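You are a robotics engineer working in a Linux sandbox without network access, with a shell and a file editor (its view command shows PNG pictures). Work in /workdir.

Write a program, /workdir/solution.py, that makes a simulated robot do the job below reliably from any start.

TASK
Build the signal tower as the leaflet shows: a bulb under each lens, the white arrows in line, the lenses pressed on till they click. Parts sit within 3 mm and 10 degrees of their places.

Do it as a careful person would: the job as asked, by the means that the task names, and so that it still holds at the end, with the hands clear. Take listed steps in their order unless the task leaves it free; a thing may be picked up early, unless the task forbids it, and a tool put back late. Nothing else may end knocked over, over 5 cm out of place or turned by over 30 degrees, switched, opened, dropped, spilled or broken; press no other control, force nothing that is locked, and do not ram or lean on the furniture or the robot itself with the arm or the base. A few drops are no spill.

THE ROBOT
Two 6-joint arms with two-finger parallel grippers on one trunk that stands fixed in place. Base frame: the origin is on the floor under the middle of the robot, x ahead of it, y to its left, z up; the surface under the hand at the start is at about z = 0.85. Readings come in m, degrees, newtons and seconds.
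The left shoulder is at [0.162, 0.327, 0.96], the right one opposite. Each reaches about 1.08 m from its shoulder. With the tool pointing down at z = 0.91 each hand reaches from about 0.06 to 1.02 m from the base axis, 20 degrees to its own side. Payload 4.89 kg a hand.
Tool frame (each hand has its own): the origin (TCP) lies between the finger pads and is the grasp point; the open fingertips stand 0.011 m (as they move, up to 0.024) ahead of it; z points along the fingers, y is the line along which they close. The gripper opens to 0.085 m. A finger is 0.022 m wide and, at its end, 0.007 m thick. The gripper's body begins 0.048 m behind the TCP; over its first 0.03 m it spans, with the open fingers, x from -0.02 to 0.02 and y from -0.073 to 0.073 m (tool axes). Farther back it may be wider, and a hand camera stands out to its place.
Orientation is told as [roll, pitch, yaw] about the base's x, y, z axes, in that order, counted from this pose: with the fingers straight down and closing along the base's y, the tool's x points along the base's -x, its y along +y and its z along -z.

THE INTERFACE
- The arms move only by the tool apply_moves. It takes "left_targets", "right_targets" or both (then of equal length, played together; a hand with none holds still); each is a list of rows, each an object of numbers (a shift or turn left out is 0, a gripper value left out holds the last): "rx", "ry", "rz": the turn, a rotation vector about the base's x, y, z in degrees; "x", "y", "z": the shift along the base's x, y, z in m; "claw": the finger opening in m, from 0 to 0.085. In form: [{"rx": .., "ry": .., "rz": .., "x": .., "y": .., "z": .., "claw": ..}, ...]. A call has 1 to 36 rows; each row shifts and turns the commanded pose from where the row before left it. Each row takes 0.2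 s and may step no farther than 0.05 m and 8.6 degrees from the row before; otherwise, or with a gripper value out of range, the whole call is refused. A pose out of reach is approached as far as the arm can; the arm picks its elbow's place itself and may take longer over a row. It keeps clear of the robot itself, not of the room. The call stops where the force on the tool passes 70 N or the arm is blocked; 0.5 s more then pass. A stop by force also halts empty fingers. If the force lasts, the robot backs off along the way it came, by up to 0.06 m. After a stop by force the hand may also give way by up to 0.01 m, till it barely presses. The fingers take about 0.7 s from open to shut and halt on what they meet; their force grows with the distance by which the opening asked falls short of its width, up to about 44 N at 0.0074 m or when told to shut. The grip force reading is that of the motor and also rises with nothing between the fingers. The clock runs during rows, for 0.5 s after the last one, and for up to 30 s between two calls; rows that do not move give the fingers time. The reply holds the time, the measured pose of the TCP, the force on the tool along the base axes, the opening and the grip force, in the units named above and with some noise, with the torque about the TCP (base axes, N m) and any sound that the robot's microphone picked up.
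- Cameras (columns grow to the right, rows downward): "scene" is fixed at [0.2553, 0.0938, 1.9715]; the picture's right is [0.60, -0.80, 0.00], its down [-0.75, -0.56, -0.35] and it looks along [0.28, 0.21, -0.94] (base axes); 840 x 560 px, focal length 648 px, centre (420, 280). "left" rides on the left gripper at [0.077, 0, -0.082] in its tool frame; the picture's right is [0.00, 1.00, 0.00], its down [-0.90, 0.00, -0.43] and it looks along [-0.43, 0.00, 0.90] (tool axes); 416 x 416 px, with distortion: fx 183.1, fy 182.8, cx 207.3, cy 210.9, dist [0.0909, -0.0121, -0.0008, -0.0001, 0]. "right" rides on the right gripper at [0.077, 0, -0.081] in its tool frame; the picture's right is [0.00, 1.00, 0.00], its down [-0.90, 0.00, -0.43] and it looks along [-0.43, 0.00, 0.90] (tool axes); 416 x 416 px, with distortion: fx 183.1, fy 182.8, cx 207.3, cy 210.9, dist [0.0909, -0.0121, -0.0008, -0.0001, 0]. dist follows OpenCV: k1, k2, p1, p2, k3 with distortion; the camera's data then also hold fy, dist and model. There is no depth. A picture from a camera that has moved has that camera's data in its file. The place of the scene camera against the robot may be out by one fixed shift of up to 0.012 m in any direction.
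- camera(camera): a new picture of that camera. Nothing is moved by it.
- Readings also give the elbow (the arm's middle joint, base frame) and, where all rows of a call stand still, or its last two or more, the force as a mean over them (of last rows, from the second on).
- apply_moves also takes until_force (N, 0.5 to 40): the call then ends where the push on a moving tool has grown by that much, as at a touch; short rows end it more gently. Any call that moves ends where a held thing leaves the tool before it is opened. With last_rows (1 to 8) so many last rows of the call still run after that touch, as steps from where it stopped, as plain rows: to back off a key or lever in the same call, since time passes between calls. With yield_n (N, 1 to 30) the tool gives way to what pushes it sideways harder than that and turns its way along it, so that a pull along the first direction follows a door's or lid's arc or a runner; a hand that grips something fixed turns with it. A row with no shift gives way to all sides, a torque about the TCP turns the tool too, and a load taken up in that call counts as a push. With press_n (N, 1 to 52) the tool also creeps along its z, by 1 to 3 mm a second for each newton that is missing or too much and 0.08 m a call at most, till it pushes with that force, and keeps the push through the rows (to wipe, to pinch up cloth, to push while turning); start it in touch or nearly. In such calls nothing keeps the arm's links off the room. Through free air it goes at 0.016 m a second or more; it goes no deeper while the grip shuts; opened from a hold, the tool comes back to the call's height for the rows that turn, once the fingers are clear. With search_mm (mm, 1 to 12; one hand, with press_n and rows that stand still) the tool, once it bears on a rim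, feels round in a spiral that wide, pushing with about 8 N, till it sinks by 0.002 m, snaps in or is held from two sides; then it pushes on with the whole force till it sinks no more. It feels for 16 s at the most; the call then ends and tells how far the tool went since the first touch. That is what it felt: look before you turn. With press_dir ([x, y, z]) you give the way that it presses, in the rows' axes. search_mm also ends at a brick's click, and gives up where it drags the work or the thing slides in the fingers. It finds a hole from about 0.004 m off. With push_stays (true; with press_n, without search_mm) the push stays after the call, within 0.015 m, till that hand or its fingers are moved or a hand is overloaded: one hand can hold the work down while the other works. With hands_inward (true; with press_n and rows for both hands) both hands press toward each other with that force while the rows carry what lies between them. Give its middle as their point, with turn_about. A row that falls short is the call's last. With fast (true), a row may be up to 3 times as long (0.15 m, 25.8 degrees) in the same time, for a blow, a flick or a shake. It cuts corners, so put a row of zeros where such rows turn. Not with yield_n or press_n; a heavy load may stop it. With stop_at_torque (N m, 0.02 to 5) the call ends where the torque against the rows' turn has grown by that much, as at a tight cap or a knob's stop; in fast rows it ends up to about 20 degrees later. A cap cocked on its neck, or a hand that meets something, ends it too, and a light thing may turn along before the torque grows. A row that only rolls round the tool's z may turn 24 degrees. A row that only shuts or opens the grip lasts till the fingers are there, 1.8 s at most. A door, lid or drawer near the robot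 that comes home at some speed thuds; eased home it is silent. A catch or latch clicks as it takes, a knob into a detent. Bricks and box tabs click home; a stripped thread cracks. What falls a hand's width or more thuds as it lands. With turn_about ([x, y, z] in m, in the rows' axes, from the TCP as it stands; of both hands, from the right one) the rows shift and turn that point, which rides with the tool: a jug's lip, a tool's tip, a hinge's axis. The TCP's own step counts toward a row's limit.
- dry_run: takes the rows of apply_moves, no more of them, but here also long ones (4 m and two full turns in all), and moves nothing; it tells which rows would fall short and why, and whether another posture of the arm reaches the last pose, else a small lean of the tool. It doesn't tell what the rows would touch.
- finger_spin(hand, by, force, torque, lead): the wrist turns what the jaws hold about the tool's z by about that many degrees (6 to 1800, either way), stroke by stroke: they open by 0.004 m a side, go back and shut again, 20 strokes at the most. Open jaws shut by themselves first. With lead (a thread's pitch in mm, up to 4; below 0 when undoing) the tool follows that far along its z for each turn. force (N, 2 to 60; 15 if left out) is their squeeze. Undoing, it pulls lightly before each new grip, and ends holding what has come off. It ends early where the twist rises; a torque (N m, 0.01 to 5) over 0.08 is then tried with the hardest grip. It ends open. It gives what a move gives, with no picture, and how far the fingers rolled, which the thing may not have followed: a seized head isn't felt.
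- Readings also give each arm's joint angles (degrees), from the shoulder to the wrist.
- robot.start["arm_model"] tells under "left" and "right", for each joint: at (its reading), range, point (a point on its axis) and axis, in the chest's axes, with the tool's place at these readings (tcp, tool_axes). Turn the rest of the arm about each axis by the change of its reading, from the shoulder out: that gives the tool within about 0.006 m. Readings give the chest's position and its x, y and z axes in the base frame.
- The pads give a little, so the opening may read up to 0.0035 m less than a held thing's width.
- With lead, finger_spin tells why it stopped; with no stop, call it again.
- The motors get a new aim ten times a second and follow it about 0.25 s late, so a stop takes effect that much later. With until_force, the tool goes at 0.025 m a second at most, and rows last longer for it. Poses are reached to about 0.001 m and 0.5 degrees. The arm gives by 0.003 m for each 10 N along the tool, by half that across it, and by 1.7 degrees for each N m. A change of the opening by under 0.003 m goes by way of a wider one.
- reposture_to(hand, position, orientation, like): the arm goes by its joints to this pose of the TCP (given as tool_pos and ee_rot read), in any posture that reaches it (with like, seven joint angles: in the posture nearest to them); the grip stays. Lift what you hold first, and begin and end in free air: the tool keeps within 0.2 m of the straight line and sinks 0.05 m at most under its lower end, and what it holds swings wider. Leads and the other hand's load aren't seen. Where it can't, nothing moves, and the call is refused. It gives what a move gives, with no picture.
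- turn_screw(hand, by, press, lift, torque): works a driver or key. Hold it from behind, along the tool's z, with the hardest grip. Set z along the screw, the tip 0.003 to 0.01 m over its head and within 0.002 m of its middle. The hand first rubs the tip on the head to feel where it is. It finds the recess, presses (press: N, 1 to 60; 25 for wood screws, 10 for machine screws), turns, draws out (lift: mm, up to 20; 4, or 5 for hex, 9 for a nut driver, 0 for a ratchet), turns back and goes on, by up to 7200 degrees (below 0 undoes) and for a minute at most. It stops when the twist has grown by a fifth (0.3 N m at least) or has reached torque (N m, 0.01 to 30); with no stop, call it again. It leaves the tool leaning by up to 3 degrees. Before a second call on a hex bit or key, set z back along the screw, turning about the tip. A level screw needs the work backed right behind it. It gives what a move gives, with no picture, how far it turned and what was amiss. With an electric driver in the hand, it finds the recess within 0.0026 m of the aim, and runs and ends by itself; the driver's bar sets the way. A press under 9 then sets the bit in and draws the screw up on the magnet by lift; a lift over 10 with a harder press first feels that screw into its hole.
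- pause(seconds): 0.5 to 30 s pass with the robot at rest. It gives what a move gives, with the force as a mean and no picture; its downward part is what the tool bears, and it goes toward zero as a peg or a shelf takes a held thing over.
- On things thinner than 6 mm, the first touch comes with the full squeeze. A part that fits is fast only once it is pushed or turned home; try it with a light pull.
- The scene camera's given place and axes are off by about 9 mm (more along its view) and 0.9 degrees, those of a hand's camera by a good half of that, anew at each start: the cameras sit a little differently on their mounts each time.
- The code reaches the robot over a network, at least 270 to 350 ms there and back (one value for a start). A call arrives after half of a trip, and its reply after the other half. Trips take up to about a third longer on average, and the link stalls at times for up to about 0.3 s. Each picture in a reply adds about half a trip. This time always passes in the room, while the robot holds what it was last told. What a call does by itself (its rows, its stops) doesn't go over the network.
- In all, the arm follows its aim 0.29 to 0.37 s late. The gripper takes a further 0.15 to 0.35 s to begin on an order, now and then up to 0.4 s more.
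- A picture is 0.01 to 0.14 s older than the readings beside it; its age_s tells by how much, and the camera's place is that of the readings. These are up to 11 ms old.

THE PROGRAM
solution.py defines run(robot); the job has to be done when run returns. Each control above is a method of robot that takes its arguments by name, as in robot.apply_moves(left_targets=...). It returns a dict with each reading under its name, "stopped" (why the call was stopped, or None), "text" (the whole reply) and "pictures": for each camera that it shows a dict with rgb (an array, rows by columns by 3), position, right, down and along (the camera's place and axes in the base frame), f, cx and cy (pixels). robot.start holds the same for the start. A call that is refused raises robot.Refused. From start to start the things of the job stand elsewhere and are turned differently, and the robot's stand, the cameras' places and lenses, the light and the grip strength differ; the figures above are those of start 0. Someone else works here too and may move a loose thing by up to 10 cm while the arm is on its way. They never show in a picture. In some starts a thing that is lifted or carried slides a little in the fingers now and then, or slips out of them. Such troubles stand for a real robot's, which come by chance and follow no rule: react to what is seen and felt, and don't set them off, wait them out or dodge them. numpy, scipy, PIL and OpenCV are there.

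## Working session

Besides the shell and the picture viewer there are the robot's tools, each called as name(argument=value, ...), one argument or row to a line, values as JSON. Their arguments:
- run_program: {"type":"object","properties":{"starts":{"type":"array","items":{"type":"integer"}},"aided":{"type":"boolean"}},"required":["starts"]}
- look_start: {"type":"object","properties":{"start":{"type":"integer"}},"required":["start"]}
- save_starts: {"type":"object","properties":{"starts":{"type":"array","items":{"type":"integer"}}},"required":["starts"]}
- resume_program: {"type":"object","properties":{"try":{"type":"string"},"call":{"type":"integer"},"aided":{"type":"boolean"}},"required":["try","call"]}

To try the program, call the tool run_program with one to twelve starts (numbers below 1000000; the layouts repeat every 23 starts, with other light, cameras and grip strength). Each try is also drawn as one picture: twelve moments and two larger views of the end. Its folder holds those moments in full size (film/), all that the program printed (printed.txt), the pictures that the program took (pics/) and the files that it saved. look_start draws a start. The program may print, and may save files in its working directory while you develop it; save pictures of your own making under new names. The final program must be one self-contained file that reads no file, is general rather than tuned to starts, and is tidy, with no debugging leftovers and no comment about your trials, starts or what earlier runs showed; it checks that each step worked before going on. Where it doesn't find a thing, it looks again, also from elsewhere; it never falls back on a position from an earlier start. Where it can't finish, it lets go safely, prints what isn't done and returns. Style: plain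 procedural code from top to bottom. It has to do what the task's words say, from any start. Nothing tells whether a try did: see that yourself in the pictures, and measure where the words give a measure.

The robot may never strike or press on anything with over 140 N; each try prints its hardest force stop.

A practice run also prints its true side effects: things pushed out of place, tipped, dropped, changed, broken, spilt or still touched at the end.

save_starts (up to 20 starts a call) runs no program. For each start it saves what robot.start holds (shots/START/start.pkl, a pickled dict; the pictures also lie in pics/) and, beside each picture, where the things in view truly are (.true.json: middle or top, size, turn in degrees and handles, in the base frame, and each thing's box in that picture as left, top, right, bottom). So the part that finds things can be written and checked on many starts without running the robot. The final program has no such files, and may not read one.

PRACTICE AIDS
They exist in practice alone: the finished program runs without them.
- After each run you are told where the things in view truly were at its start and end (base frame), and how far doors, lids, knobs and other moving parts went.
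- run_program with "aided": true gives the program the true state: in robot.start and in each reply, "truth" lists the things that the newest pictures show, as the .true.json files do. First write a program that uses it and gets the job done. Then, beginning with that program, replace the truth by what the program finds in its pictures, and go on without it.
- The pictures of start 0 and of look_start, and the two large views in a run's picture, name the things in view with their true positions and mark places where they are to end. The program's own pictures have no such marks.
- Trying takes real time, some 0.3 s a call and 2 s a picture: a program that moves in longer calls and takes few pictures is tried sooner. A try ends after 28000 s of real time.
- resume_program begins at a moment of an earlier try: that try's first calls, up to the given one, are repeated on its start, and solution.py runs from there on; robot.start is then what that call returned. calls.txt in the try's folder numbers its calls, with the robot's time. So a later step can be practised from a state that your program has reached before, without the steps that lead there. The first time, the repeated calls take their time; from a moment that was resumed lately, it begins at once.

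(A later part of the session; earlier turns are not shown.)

resume_program(
  try="008_start0",
  call=102,
  aided=true,
)

```text
start 0: the program ran to its end; ended at 362 s after 45 calls; force stops 0; side effects: none; picture: runs/012_start0/film.png
truly, at the start (base frame, m): bulb middle [0.43, 0.395, 0.865], turned -52.0 degrees; bulb middle [0.631, 0.448, 0.865], turned -59.0 degrees; bulb middle [0.404, 0.235, 0.865], turned -93.0 degrees; green lens middle [0.505, 0.177, 0.886], turned 5.0 degrees; orange lens middle [0.455, 0.651, 0.874], turned -111.0 degrees; red lens middle [0.636, 0.181, 0.871], turned -173.0 degrees; tower foot middle [0.53, 0.37, 0.903], turned -90.0 degrees; emergency stop button middle [0.538, 0.936, 0.995], slid to 0.0 (shut 0.0, open 0.005); grey kit board middle [0.525, 0.37, 0.86], turned -90.0 degrees; loose back film margin middle [0.674, 0.901, 1.019], turned to -0.0 degrees (shut -100.0, open 100.0)
truly, at the end (base frame, m): bulb middle [0.43, 0.395, 0.865], turned -52.0 degrees; green lens middle [0.531, 0.37, 0.961], turned -90.0 degrees; orange lens middle [0.531, 0.37, 1.001], turned -90.0 degrees; red lens middle [0.636, 0.181, 0.871], turned -173.0 degrees; tower foot middle [0.53, 0.37, 0.903], turned -90.0 degrees; grey kit board middle [0.525, 0.37, 0.86], turned -90.0 degrees; black cylinder middle [0.66, 0.317, 0.909], turned 21.0 degrees; black cylinder middle [0.71, 0.37, 0.909], turned -16.0 degrees; black cylinder middle [0.712, 0.264, 0.909], turned 58.0 degrees; black cylinder middle [0.759, 0.424, 0.909], turned -53.0 degrees; black cylinder middle [0.762, 0.319, 0.909], turned 95.0 degrees; black cylinder middle [0.813, 0.478, 0.909], turned -90.0 degrees
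truly, parts that move: emergency stop button slides from 0 (shut) to 5 (open) mm: 0 at the start, 0 to 0 on the way, 0 at the end; loose back film margin turns from -100 (shut) to 100 (open) degrees: -0 at the start, -0 to -0 on the way, -0 at the end
0.11, 0.11]  
dn [0.5283, 0.3695, 1.0526] [-0.2, -0.4, -0.1] [-0.14, 0.07, 0.0]  
dn [0.5283, 0.3693, 1.0516] [-0.2, -0.4, -0.1] [0.2, -0.29, -0.09]  
dn [0.5284, 0.3692, 1.0506] [-0.2, -0.4, -0.1] [0.16, 0.2, 0.16]  
dn [0.5284, 0.3692, 1.0506] [-0.2, -0.4, -0.1] [-0.02, 0.08, 0.01]  
dn [0.5277, 0.369, 1.0502] [-0.1, -0.4, -0.1] [0.22, 0.33, 2.1]  
dn [0.528, 0.369, 1.0494] [-0.1, -0.4, -0.1] [0.22, 0.9, 2.69] snap 
dn [0.528, 0.369, 1.0494] [-0.1, -0.4, -0.1] [-0.04, 0.59, 2.93]  
dn [0.528, 0.369, 1.0493] [-0.1, -0.4, -0.1] [-0.05, 0.36, 5.2]  
dn [0.528, 0.369, 1.0493] [-0.1, -0.4, -0.1] [-0.01, 0.25, 4.94]  
dn [0.5281, 0.369, 1.0493] [-0.1, -0.5, -0.1] [-0.6, 0.38, 7.27]  
dn [0.5281, 0.369, 1.0492] [-0.1, -0.5, -0.1] [-0.58, 0.46, 9.87]  
dn [0.5281, 0.369, 1.0492] [-0.1, -0.5, -0.1] [-0.74, 0.23, 9.92]  
dn [0.5281, 0.369, 1.0492] [-0.1, -0.5, -0.1] [-0.68, 0.14, 9.99]  
dn [0.5281, 0.369, 1.0492] [0.0, -0.5, -0.1] [-0.75, 0.21, 12.25]  
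dn [0.5282, 0.369, 1.0492] [0.0, -0.6, -0.1] [-1.4, 0.23, 14.25]  
dn [0.5282, 0.3689, 1.0492] [0.0, -0.6, -0.1] [-1.63, 0.25, 16.53]  
dn [0.5282, 0.3689, 1.0491] [0.0, -0.6, -0.1] [-2.11, 0.25, 18.8]  
dn [0.5283, 0.3689, 1.0491] [0.0, -0.7, -0.1] [-2.47, 0.49, 21.26]  
dn [0.5283, 0.3689, 1.0491] [0.0, -0.7, -0.1] [-3.0, 0.53, 23.42]  
dn [0.5284, 0.3689, 1.0491] [0.0, -0.7, -0.1] [-2.91, 0.35, 23.4]  
dn [0.5284, 0.3689, 1.049] [0.0, -0.7, -0.1] [-3.51, 0.25, 25.61] pop 
up [0.5287, 0.3696, 1.0625] [-0.2, -0.4, -0.1] None  
open [0.5287, 0.3695, 1.0625] [-0.2, -0.4, -0.1] [0.02, 0.04, 0.02]  
to1.012 [0.5283, 0.3705, 1.0119] [0.2, 0.0, -0.1] [0.0, 0.0, 0.07]  
shut [0.528, 0.3708, 1.0121] [0.0, 0.3, -0.1] [-0.35, -0.44, 1.66]  
up [0.528, 0.3709, 1.0121] [0.0, 0.3, -0.1] [0.24, 0.06, 0.4]  
up [0.528, 0.3709, 1.0121] [0.0, 0.3, -0.1] [-0.06, -0.17, 0.07]  
up [0.528, 0.3709, 1.0132] [-0.1, 0.3, -0.1] [-0.4, 0.08, 0.27]  
up [0.5286, 0.3712, 1.014] [-0.2, 0.4, -0.1] [-0.28, -0.61, -0.84]  
up [0.5286, 0.3712, 1.014] [-0.2, 0.4, -0.1] [-0.67, -0.81, -0.92]  
up [0.5284, 0.371, 1.0152] [-0.1, 0.4, -0.1] [-0.05, -0.62, -1.1]  
up [0.5287, 0.3711, 1.016] [-0.1, 0.3, -0.1] [-0.22, 0.01, -1.0]  
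up [0.5286, 0.371, 1.0166] [-0.1, 0.3, -0.1] [0.23, 0.17, -1.01]  
    ('green l', 0.531, 0.371, 0.966, -90.0, 1) ('orange ', 0.531, 0.371, 1.006, -90.0, 1) ('tower f', 0.53, 0.37, 0.903, -90.0, 0)
to1.008 [0.5289, 0.37, 1.0121] [0.3, 0.1, 0.0] None  stopped in
open [0.5293, 0.3695, 1.012] [0.3, 0.1, 0.0] [0.02, 0.05, 0.2]
```

```bash
cd /workdir && ls -la . src dev && cat dev/build.sh && wc -l src/*.py && ls runs | tail -20
```

```text
.:
total 112
drwxr-xr-x 10 agent agent  4096 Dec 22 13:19 .
drwxr-xr-x 22 root  root   4096 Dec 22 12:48 ..
drwxr-xr-x  2 agent agent  4096 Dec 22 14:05 __pycache__
drwxr-xr-x  2 agent agent  4096 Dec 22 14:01 dev
-rw-r--r--  1 agent agent   775 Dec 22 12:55 ls.py
drwxr-xr-x  2 agent agent  4096 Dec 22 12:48 pics
drwxr-xr-x 21 agent agent  4096 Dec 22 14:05 runs
drwxr-xr-x 35 agent agent  4096 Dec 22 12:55 shots
-rw-r--r--  1 agent agent 63950 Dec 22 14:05 solution.py
drwxr-xr-x  2 agent agent  4096 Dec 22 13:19 src
drwxr-xr-x  3 agent agent  4096 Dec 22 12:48 start0
drwxr-xr-x  2 agent agent  4096 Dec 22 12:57 v

dev:
total 96
drwxr-xr-x  2 agent agent 4096 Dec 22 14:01 .
drwxr-xr-x 10 agent agent 4096 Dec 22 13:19 ..
-rw-r--r--  1 agent agent 1269 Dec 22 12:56 base.py
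-rwxr-xr-x  1 agent agent  145 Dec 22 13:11 build.sh
-rw-r--r--  1 agent agent 1836 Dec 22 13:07 ds.py
-rw-r--r--  1 agent agent 1384 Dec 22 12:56 e1.py
-rw-r--r--  1 agent agent 3340 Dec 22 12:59 e2.py
-rw-r--r--  1 agent agent 3046 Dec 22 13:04 e3.py
-rw-r--r--  1 agent agent 1304 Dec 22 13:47 e4.py
-rw-r--r--  1 agent agent 1885 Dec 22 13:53 e5.py
-rw-r--r--  1 agent agent  536 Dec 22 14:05 e6.py
-rw-r--r--  1 agent agent  991 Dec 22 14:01 e6h.py
-rw-r--r--  1 agent agent  434 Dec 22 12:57 mont.py
-rw-r--r--  1 agent agent  762 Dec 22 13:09 mounts.pkl
-rw-r--r--  1 agent agent 1052 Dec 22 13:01 t1.py
-rw-r--r--  1 agent agent 2249 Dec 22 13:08 t2.py
-rw-r--r--  1 agent agent 2310 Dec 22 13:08 t3.py
-rw-r--r--  1 agent agent  564 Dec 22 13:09 t4.py
-rw-r--r--  1 agent agent  757 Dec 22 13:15 t5.py
-rw-r--r--  1 agent agent  811 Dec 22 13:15 t6.py
-rw-r--r--  1 agent agent 1330 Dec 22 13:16 t7.py
-rw-r--r--  1 agent agent  783 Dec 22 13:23 t8.py
-rw-r--r--  1 agent agent 1223 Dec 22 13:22 t9.py
-rw-r--r--  1 agent agent 3879 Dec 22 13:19 trace.py

src:
total 84
drwxr-xr-x  2 agent agent  4096 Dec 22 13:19 .
drwxr-xr-x 10 agent agent  4096 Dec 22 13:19 ..
-rw-r--r--  1 agent agent  3256 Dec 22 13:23 a_head.py
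-rw-r--r--  1 agent agent  2888 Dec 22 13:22 b_geom.py
-rw-r--r--  1 agent agent 10706 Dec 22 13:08 c_vision.py
-rw-r--r--  1 agent agent 13070 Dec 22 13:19 d_find.py
-rw-r--r--  1 agent agent 12784 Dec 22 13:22 e_motion.py
-rw-r--r--  1 agent agent  6301 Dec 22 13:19 f_survey.py
-rw-r--r--  1 agent agent  5691 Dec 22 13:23 g_plan.py
-rw-r--r--  1 agent agent  7727 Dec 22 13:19 h_work.py
#!/bin/bash
# build.sh [extra dev files...]
cd /workdir; cat src/*.py "$@" > solution.py; python3 -m py_compile solution.py && wc -l solution.py
   62 src/a_head.py
   91 src/b_geom.py
  209 src/c_vision.py
  238 src/d_find.py
  275 src/e_motion.py
  151 src/f_survey.py
  114 src/g_plan.py
  206 src/h_work.py
 1346 total
004_start19
005_start0
006_start0
007_start10
007_start15
007_start16
007_start17
007_start19
007_start2
007_start3
007_start6
008_start0
008_start10
008_start17
008_start3
009_start0
010_start0
011_start0
012_start0
```

```bash
cd /workdir && cat src/a_head.py src/b_geom.py src/c_vision.py
```

```text
"""Builds the signal tower: bulb, green lens, bulb, orange lens, bulb, red lens."""
import functools
import itertools

import cv2
import numpy as np
from scipy.optimize import least_squares
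from scipy.spatial.transform import Rotation

UP = np.array([0.0, 0.0, 1.0])
TOOL_DOWN = np.diag([-1.0, 1.0, -1.0])
HANDS = ("left", "right")
STEPS = ("bulb", "green", "bulb", "orange", "bulb", "red")
TABLE_HEIGHT = 0.85
WIDE_OPEN = 0.085

# Every part is a body of revolution. An outline runs through points of
# (radius in mm, height in mm, material of the stretch that ends there).
NOTHING, BLACK, COLOUR, WHITE, GREY, SHADED = range(6)
CROWN = [(24.3, 0, BLACK), (20.8, 0, BLACK), (20.8, 6, BLACK), (19.8, 7, BLACK), (17, 7, BLACK), (17, 0, BLACK),
         (10.1, 0, BLACK), (10.1, 3, SHADED), (10.1, 7.9, WHITE), (7.5, 7.9, WHITE), (6.4, 7, WHITE),
         (6.4, 3, WHITE), (6.4, 0, SHADED), (0, 0, BLACK)]
SHELL = [(0, 37, BLACK), (21.5, 37, BLACK), (21.5, 32, BLACK), (21.5, 7.8, COLOUR), (21.5, 0, BLACK),
         (24.8, 0, BLACK), (24.8, 7.8, BLACK), (24.8, 32.6, COLOUR), (24.8, 39.4, BLACK)]
OPEN_LENS = SHELL + [(r, h + 40, m) for r, h, m in CROWN]
OUTLINE = {
    "green": OPEN_LENS,
    "orange": OPEN_LENS,
    "red": SHELL + [(22.2, 42, BLACK), (0, 42, BLACK)],
    "bulb": [(0, 0, GREY), (5.9, 0, GREY), (5.9, 12, GREY), (7.9, 12, WHITE), (7.9, 26.3, WHITE),
             (6.4, 27, WHITE), (6.4, 29, COLOUR), (5.4, 30, COLOUR), (0, 30, COLOUR)],
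    "foot": [(50, 0, BLACK), (50, 8, BLACK), (46, 12, BLACK), (12.5, 12, BLACK), (12.5, 43, GREY), (23, 43, BLACK),
             (24.8, 45.5, BLACK), (24.8, 74.5, BLACK)] + [(r, h + 75, m) for r, h, m in CROWN],
}
HUES = {"green": (110, 160), "orange": (15, 37), "red": (-20, 10), "bulb": (40, 66)}
HEIGHT = {kind: max(h for _, h, _ in line) / 1000 for kind, line in OUTLINE.items()}
RADIUS = {kind: max(r for r, _, _ in line) / 1000 for kind, line in OUTLINE.items()}
# Heights of the white arrows' broad ends and tips, in mm.
ARROWS = {"green": [(7, 1), (33, 39)], "orange": [(7, 1), (33, 39)], "red": [(7, 1)], "foot": [(67, 73.5)]}
FOOT_SEAT = 0.075
LENS_PITCH = 0.040
COLLAR = 0.008

# The kit board in its own frame: origin under the foot, x away from the foot's arrow.
BOARD_MIDDLE = np.array([-0.005, 0.0])
BOARD_HALF = np.array([0.08, 0.25])
BOARD_THICKNESS = 0.012
HOLDERS = [(-0.045, 0.11), (-0.045, 0.16), (-0.045, 0.21)]
TUBE_RADIUS = 0.024
# The hand comes low only this near to the board; farther out it stays above ZONE_ROOF.
ZONE_FAR, ZONE_SIDE, ZONE_ROOF = 0.29, 0.44, 0.28
# On its way the hand stays above this height, below which a loose part may stand anywhere.
LOOSE_HEIGHT = 0.056
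# Where the overviews aim (board frame) and from which bearing.
OVERVIEWS = [(-0.04, 0.2, 0), (-0.04, 0, 0), (-0.04, -0.2, 0), (0.12, -0.08, 70), (0.12, 0.08, -70)]

# Ways to hold a part: the height of the point held, how far that lies behind the fingertips and
# beside the middle of the pads, and a cost. The pads' corners get at a lying bulb or a far lens.
LENS_HOLDS = [(0.026, 0.014, 0, 0), (0.021, 0.012, 0, 25), (0.031, 0.005, 0.006, 70), (0.031, 0.005, -0.006, 70)]
BULB_HOLDS = [(0.021, 0.007, 0, 0), (0.020, 0.005, 0, 25), (0.021, 0.0042, 0.0068, 50), (0.021, 0.0042, -0.0068, 50)]


# ---------------------------------------------------------------- geometry

def unit(v):
    return v / (np.linalg.norm(v, axis=-1, keepdims=True) + 1e-12)


def turn(axis, degrees):
    return cv2.Rodrigues(np.radians(degrees) * np.asarray(axis, float))[0]


def heading(degrees):
    return np.array([np.cos(np.radians(degrees)), np.sin(np.radians(degrees)), 0.0])


def azimuth(v):
    return np.degrees(np.arctan2(v[1], v[0]))


def wrap(degrees):
    return (degrees + 180) % 360 - 180


def angle_between(a, b):
    return np.degrees(np.arccos(np.clip(unit(a) @ unit(b), -1, 1)))


def frame_about(z, x=(0.8, 0.6, 0.01)):
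    """Axes (as columns) with the given z and with x as near to the given one as may be."""
    z = unit(np.asarray(z, float))
    y = unit(np.cross(z, x))
    return np.column_stack([np.cross(y, z), y, z])


def make_part(kind, middle, axis=UP):
    """A part's z axis points to its top and, once 'arrow' is set, its x axis to its arrow."""
    return {"kind": kind, "middle": np.array(middle, float), "axes": frame_about(axis), "arrow": False}


def half_height(kind, axis):
    return HEIGHT[kind] / 2 * abs(axis[2]) + RADIUS[kind] * np.hypot(axis[0], axis[1])


def to_board(job, points):
    return (points - job["board_origin"]) @ job["board_axes"]


def from_board(job, x, y, z=0.0):
    return job["board_origin"] + job["board_axes"] @ [x, y, z]


def outside_board(job, points):
    """Level distance from the board's edge; below zero over the board."""
    over = np.abs(to_board(job, points)[..., :2] - BOARD_MIDDLE) - BOARD_HALF
    return corner_distance(over[..., 0], over[..., 1])


def corner_distance(a, b):
    """Signed distance from the region where both a and b are below zero."""
    return np.hypot(np.maximum(a, 0), np.maximum(b, 0)) + np.minimum(np.maximum(a, b), 0)


def seat_of(job):
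    """The middle of the face on which the next bulb and lens sit."""
    return from_board(job, 0, 0, BOARD_THICKNESS + FOOT_SEAT + LENS_PITCH * (job["done"] // 2))


def seated(job, step):
    """The part of a step as it sits in the finished tower; step -1 is the foot."""
    kind, bottom = (STEPS[step], FOOT_SEAT + LENS_PITCH * (step // 2)) if step >= 0 else ("foot", 0)
    return {"kind": kind, "middle": from_board(job, 0, 0, BOARD_THICKNESS + bottom + HEIGHT[kind] / 2),
            "axes": job["board_axes"] @ turn(UP, 180), "arrow": True}


def on_tower(job, place):
    return to_board(job, place)[2] > BOARD_THICKNESS + FOOT_SEAT


def upright(part):
    return part["axes"][2, 2] > 0.8


def tool_for(part, grip):
    """The pose of the tool that holds the part so; a grip is the part's pose in the tool frame."""
    axes = part["axes"] @ grip["axes"].T
    return part["middle"] - axes @ grip["middle"], axes


def as_held(grip, place, axes):
    return dict(grip, middle=place + axes @ grip["middle"], axes=axes @ grip["axes"])


# ---------------------------------------------------------------- pictures

def ramp(value, zero, one):
    return np.clip((value - zero) / (one - zero), 0, 1)


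def make_view(job, camera, picture):
    """A picture scaled so that the table top is a neutral 1, with its camera's data."""
    rgb = picture["rgb"].astype(np.float32)
    sample = rgb[::4, ::4].reshape(-1, 3)
    sample = sample[sample.max(axis=1) < 253]
    ranked = sample[np.argsort(sample.min(axis=1))]
    white = ranked[int(0.62 * len(ranked)):int(0.88 * len(ranked))].mean(axis=0)
    view = {"camera": camera, "rgb": rgb / white, "given_place": np.array(picture["position"], float),
            "given_axes": frame_about(picture["along"], picture["right"]),
            "focal": np.array([picture["f"], picture.get("fy", picture["f"])]),
            "centre": np.array([picture["cx"], picture["cy"]]),
            "dist": np.array(picture.get("dist", np.zeros(5)), float),
            "mount": job["mount"][camera], "fingers": np.zeros(rgb.shape[:2], np.float32)}
    if camera in HANDS:
        place, axes = job["camera"][camera]
        for low, high in hand_boxes(job["reply"][camera + "_finger_gap"]):
            corners = (np.array(list(itertools.product(*zip(low, high)))) - place) @ axes
            pixels = project(view, view["given_place"] + corners @ view["given_axes"].T)
            cv2.fillConvexPoly(view["fingers"], cv2.convexHull(np.round(pixels).astype(np.int32)), 1.0)
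        view["fingers"] = cv2.dilate(view["fingers"], np.ones((3, 3)))
        view["fingers"][int(0.88 * rgb.shape[0]):] = 1
    return view


def take_view(job, camera):
    return make_view(job, camera, job["robot"].camera(camera=camera)["pictures"][camera])


def camera_pose(view, change=0.0):
    """Where the camera really is: as given, corrected for how it sits on its mount."""
    mount = view["mount"] + change
    return (view["given_place"] + view["given_axes"] @ mount[:3],
            view["given_axes"] @ cv2.Rodrigues(mount[3:])[0])


def project(view, points, change=0.0):
    place, axes = camera_pose(view, change)
    seen = (points - place) @ axes
    depth = np.maximum(seen[..., 2], 1e-3)
    x, y = seen[..., 0] / depth, seen[..., 1] / depth
    k1, k2, p1, p2, k3 = view["dist"]
    rr = np.minimum(x * x + y * y, 3.0)
    gain = 1 + rr * (k1 + rr * (k2 + rr * k3)) + np.clip(2 * p1 * y + 2 * p2 * x, -0.1, 0.1)
    return np.stack([x * gain + p2 * rr, y * gain + p1 * rr], axis=-1) * view["focal"] + view["centre"]


def rays_through(view, pixels):
    flat = ((np.asarray(pixels, float) - view["centre"]) / view["focal"]).reshape(-1, 1, 2)
    flat = cv2.undistortPoints(flat, np.eye(3), view["dist"])[:, 0]
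    return unit(np.c_[flat, np.ones(len(flat))]) @ camera_pose(view)[1].T


def sample(image, pixels, outside=0.0):
    """The image's values at any array of pixels."""
    flat = np.clip(pixels.reshape(-1, 2), -9, 9999).astype(np.float32)
    padded = np.pad(flat, ((0, 256 - len(flat) % 256), (0, 0))).reshape(-1, 256, 2)
    values = cv2.remap(image, padded, None, cv2.INTER_LINEAR, borderValue=(outside,) * 4)
    return values.reshape((-1,) + image.shape[2:])[:len(flat)].reshape(pixels.shape[:-1] + image.shape[2:])


def in_sight(view, pixels):
    return sample(view["fingers"], pixels, 1.0) < 0.01


def brightness(rgb):
    return rgb @ np.float32([0.3, 0.55, 0.15])


def tint(rgb, kind):
    """How much of the part's colour a pixel holds."""
    r, g, b = rgb[..., 0], rgb[..., 1], rgb[..., 2]
    if kind == "green":
        return g - (r + b) / 2
    return r - (g + b) / 2 if kind == "red" else (r + g) / 2 - b


# ---------------------------------------------------------------- fitting the outlines to pictures

def eye_in_part(part, view):
    """The camera's place in the frame of the part's outline, in mm."""
    return 1000 * ((camera_pose(view)[0] - part["middle"]) @ part["axes"] + HEIGHT[part["kind"]] / 2 * UP)


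def cast(kind, eye, rays):
    """The material that each ray meets first."""
    nearest, material = np.full(len(rays), np.inf), np.full(len(rays), NOTHING)
    rise = np.where(np.abs(rays[:, 2]) < 1e-9, 1e-9, rays[:, 2])
    a, b, c = rays[:, 0] ** 2 + rays[:, 1] ** 2 + 1e-12, rays[:, :2] @ eye[:2], eye[:2] @ eye[:2]
    for (r0, h0, _), (r1, h1, stuff) in zip(OUTLINE[kind], OUTLINE[kind][1:]):
        if h0 == h1:
            t = (h0 - eye[2]) / rise
            rr = (a * t + 2 * b) * t + c
            hit = (rr - r0 ** 2) * (rr - r1 ** 2) <= 0
        else:
            slope = (r1 - r0) / (h1 - h0)
            at_eye = r0 + slope * (eye[2] - h0)
            qa, qb, qc = a - (slope * rise) ** 2, b - at_eye * slope * rise, c - at_eye ** 2
            root = qb * qb - qa * qc
            t = (-qb - np.sign(h1 - h0) * np.sqrt(np.maximum(root, 0))) / qa
            h = eye[2] + t * rise
            hit = (root > 0) & ((h - h0) * (h - h1) <= 0)
        hit &= (t > 0) & (t < nearest)
        nearest[hit], material[hit] = t[hit], stuff
    return material


def visible_edges(part, view):
    """Points where two materials meet in the view: place and crossing direction (part frame), materials."""
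    kind, eye = part["kind"], eye_in_part(part, view)
    points, tangents = [], []
    for (r0, h0, _), (r1, h1, _) in zip(OUTLINE[kind], OUTLINE[kind][1:]):
        around = np.linspace(0, 2 * np.pi, int(14 * np.sqrt(r0)), endpoint=False)
        heights = np.full(len(around), float(h0))
        if r0 == r1 and h1 > h0 and np.hypot(*eye[:2]) > r0:
            levels = np.arange(h0 + 1, h1, 0.45 * np.sqrt(r0))
            limbs = np.arctan2(eye[1], eye[0]) + np.arccos(r0 / np.hypot(*eye[:2])) * np.array([-1, 1])
            around, heights = np.r_[around, np.repeat(limbs, len(levels))], np.r_[heights, levels, levels]
        points.append(np.c_[r0 * np.cos(around), r0 * np.sin(around), heights])
        tangents.append(np.where((heights == h0)[:, None], np.c_[-np.sin(around), np.cos(around), 0 * around], UP))
    points = np.vstack(points)
    rays = unit(points - eye)
    across = unit(np.cross(rays, np.vstack(tangents)))
    probes = np.vstack([rays + pixels / view["focal"][0] * across for pixels in (-1.5, -0.02, 0.02, 1.5)])
    wide_before, before, after, wide_after = cast(kind, eye, probes).reshape(4, -1)
    keep = (before != after) & (wide_before == before) & (wide_after == after) & (before != SHADED) & (after != SHADED)
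    return points[keep] / 1000 - HEIGHT[kind] / 2 * UP, across[keep], before[keep], after[keep]


def measure_edges(part, view, reach, held=False):
    """Looks for each expected edge within 'reach' pixels: points, normals, offsets found, weights."""
    points, across, before, after = visible_edges(part, view)
    pixels = project(view, part["middle"] + points @ part["axes"].T)
    keep = in_sight(view, pixels) | (held & (before != NOTHING) & (after != NOTHING))
    points, across, before, after, pixels = (a[keep] for a in (points, across, before, after, pixels))
    places, across = part["middle"] + points @ part["axes"].T, across @ part["axes"].T
    along = project(view, places + 1e-3 * np.cross(across, places - camera_pose(view)[0])) - pixels
    normals = unit(along[:, ::-1] * [1, -1])
    normals *= np.sign(np.sum(normals * (project(view, places + 1e-4 * across) - pixels), axis=1))[:, None]

    shifts = np.arange(-reach - 1, reach + 1.01, 0.5)
    strips = sample(view["rgb"], pixels[:, None] + shifts[:, None] * normals[:, None])
    change = strips[:, 2:] - strips[:, :-2]
    lighter = ((before == BLACK) * 1.0 - (after == BLACK))[:, None]
    more_colour = ((after == COLOUR) * 1.0 - (before == COLOUR))[:, None]
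    response = lighter * brightness(change) + more_colour * tint(change, part["kind"])
    response = np.where((lighter == 0) & (more_colour == 0), np.abs(brightness(change)), response)
    shifts = shifts[2:-2]
    left, middle, right = response[:, :-2], response[:, 1:-1], response[:, 2:]
    peaks = np.where((middle >= left) & (middle > right), np.maximum(middle, 0), 0)
    best = np.arange(len(peaks)), np.argmax(np.sqrt(peaks) * np.exp(-0.5 * (shifts / reach) ** 2), axis=1)
    bend = np.minimum(left[best] - 2 * middle[best] + right[best], -1e-6)
    offsets = shifts[best[1]] + np.clip(0.25 * (left[best] - right[best]) / bend, -0.25, 0.25)
    return points, normals, offsets, ramp(peaks[best], 0.015, 0.09)


def moved(part, change):
    """The part shifted by change[:3] and turned about its middle by change[3:6]."""
    return dict(part, middle=part["middle"] + change[:3], axes=cv2.Rodrigues(change[3:6])[0] @ part["axes"])


def fit_edges(part, views, freedom=None, reaches=(5, 3, 2, 1.5), held=False):
    """Moves the part till its edges lie on the pictures' edges. Gives it and the share of edges matched.

    The columns of 'freedom' are the changes allowed, each at its likely size: a shift, a turn, and
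    a change of the camera's mount, which is written back.
    """
    if freedom is None:
        freedom = freedoms(0.01 * np.eye(3), 0.3 * part["axes"].T[:2])
    total, matched = np.zeros(freedom.shape[1]), 0.0
    for reach in reaches:
        slopes, offsets, weights = [], [], []
        for view in views:
            points, normals, found, weight = measure_edges(part, view, reach, held)
            along_normal = []
            for change in [np.zeros(12), *(0.01 * freedom.T)]:
                other = moved(part, change)
                pixels = project(view, other["middle"] + points @ other["axes"].T, change[6:])
                along_normal.append(np.sum(pixels * normals, axis=1))
            slopes.append((np.array(along_normal[1:]) - along_normal[0]).T / 0.01)
            offsets.append(found)
            weights.append(weight)
        slopes, offsets, weights = np.vstack(slopes), np.concatenate(offsets), np.concatenate(weights)
        if len(offsets) < 8:
            return part, 0.0
        step = np.zeros_like(total)
        for spread in reach * np.array([1, 0.6, 0.4, 0.3, 0.3]):
            weighted = slopes.T * (weights / (1 + ((offsets - slopes @ step) / spread) ** 2) ** 2) * 4
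            step = np.linalg.solve(weighted @ slopes + np.eye(len(step)), weighted @ offsets - total)
        total += step
        part = moved(part, freedom @ step)
        views[0]["mount"] += (freedom @ step)[6:]
        matched = np.mean(weights * (np.abs(offsets - slopes @ step) < 0.7))
    return part, matched


def freedoms(shifts=(), turns=(), mount=False):
    columns = [np.r_[shift, np.zeros(9)] for shift in shifts]
    columns += [np.r_[np.zeros(3), axis, np.zeros(6)] for axis in turns]
    if mount:
        columns += list(np.diag([0] * 6 + [0.004] * 3 + [0.008] * 3)[6:])
    return np.array(columns).T
```

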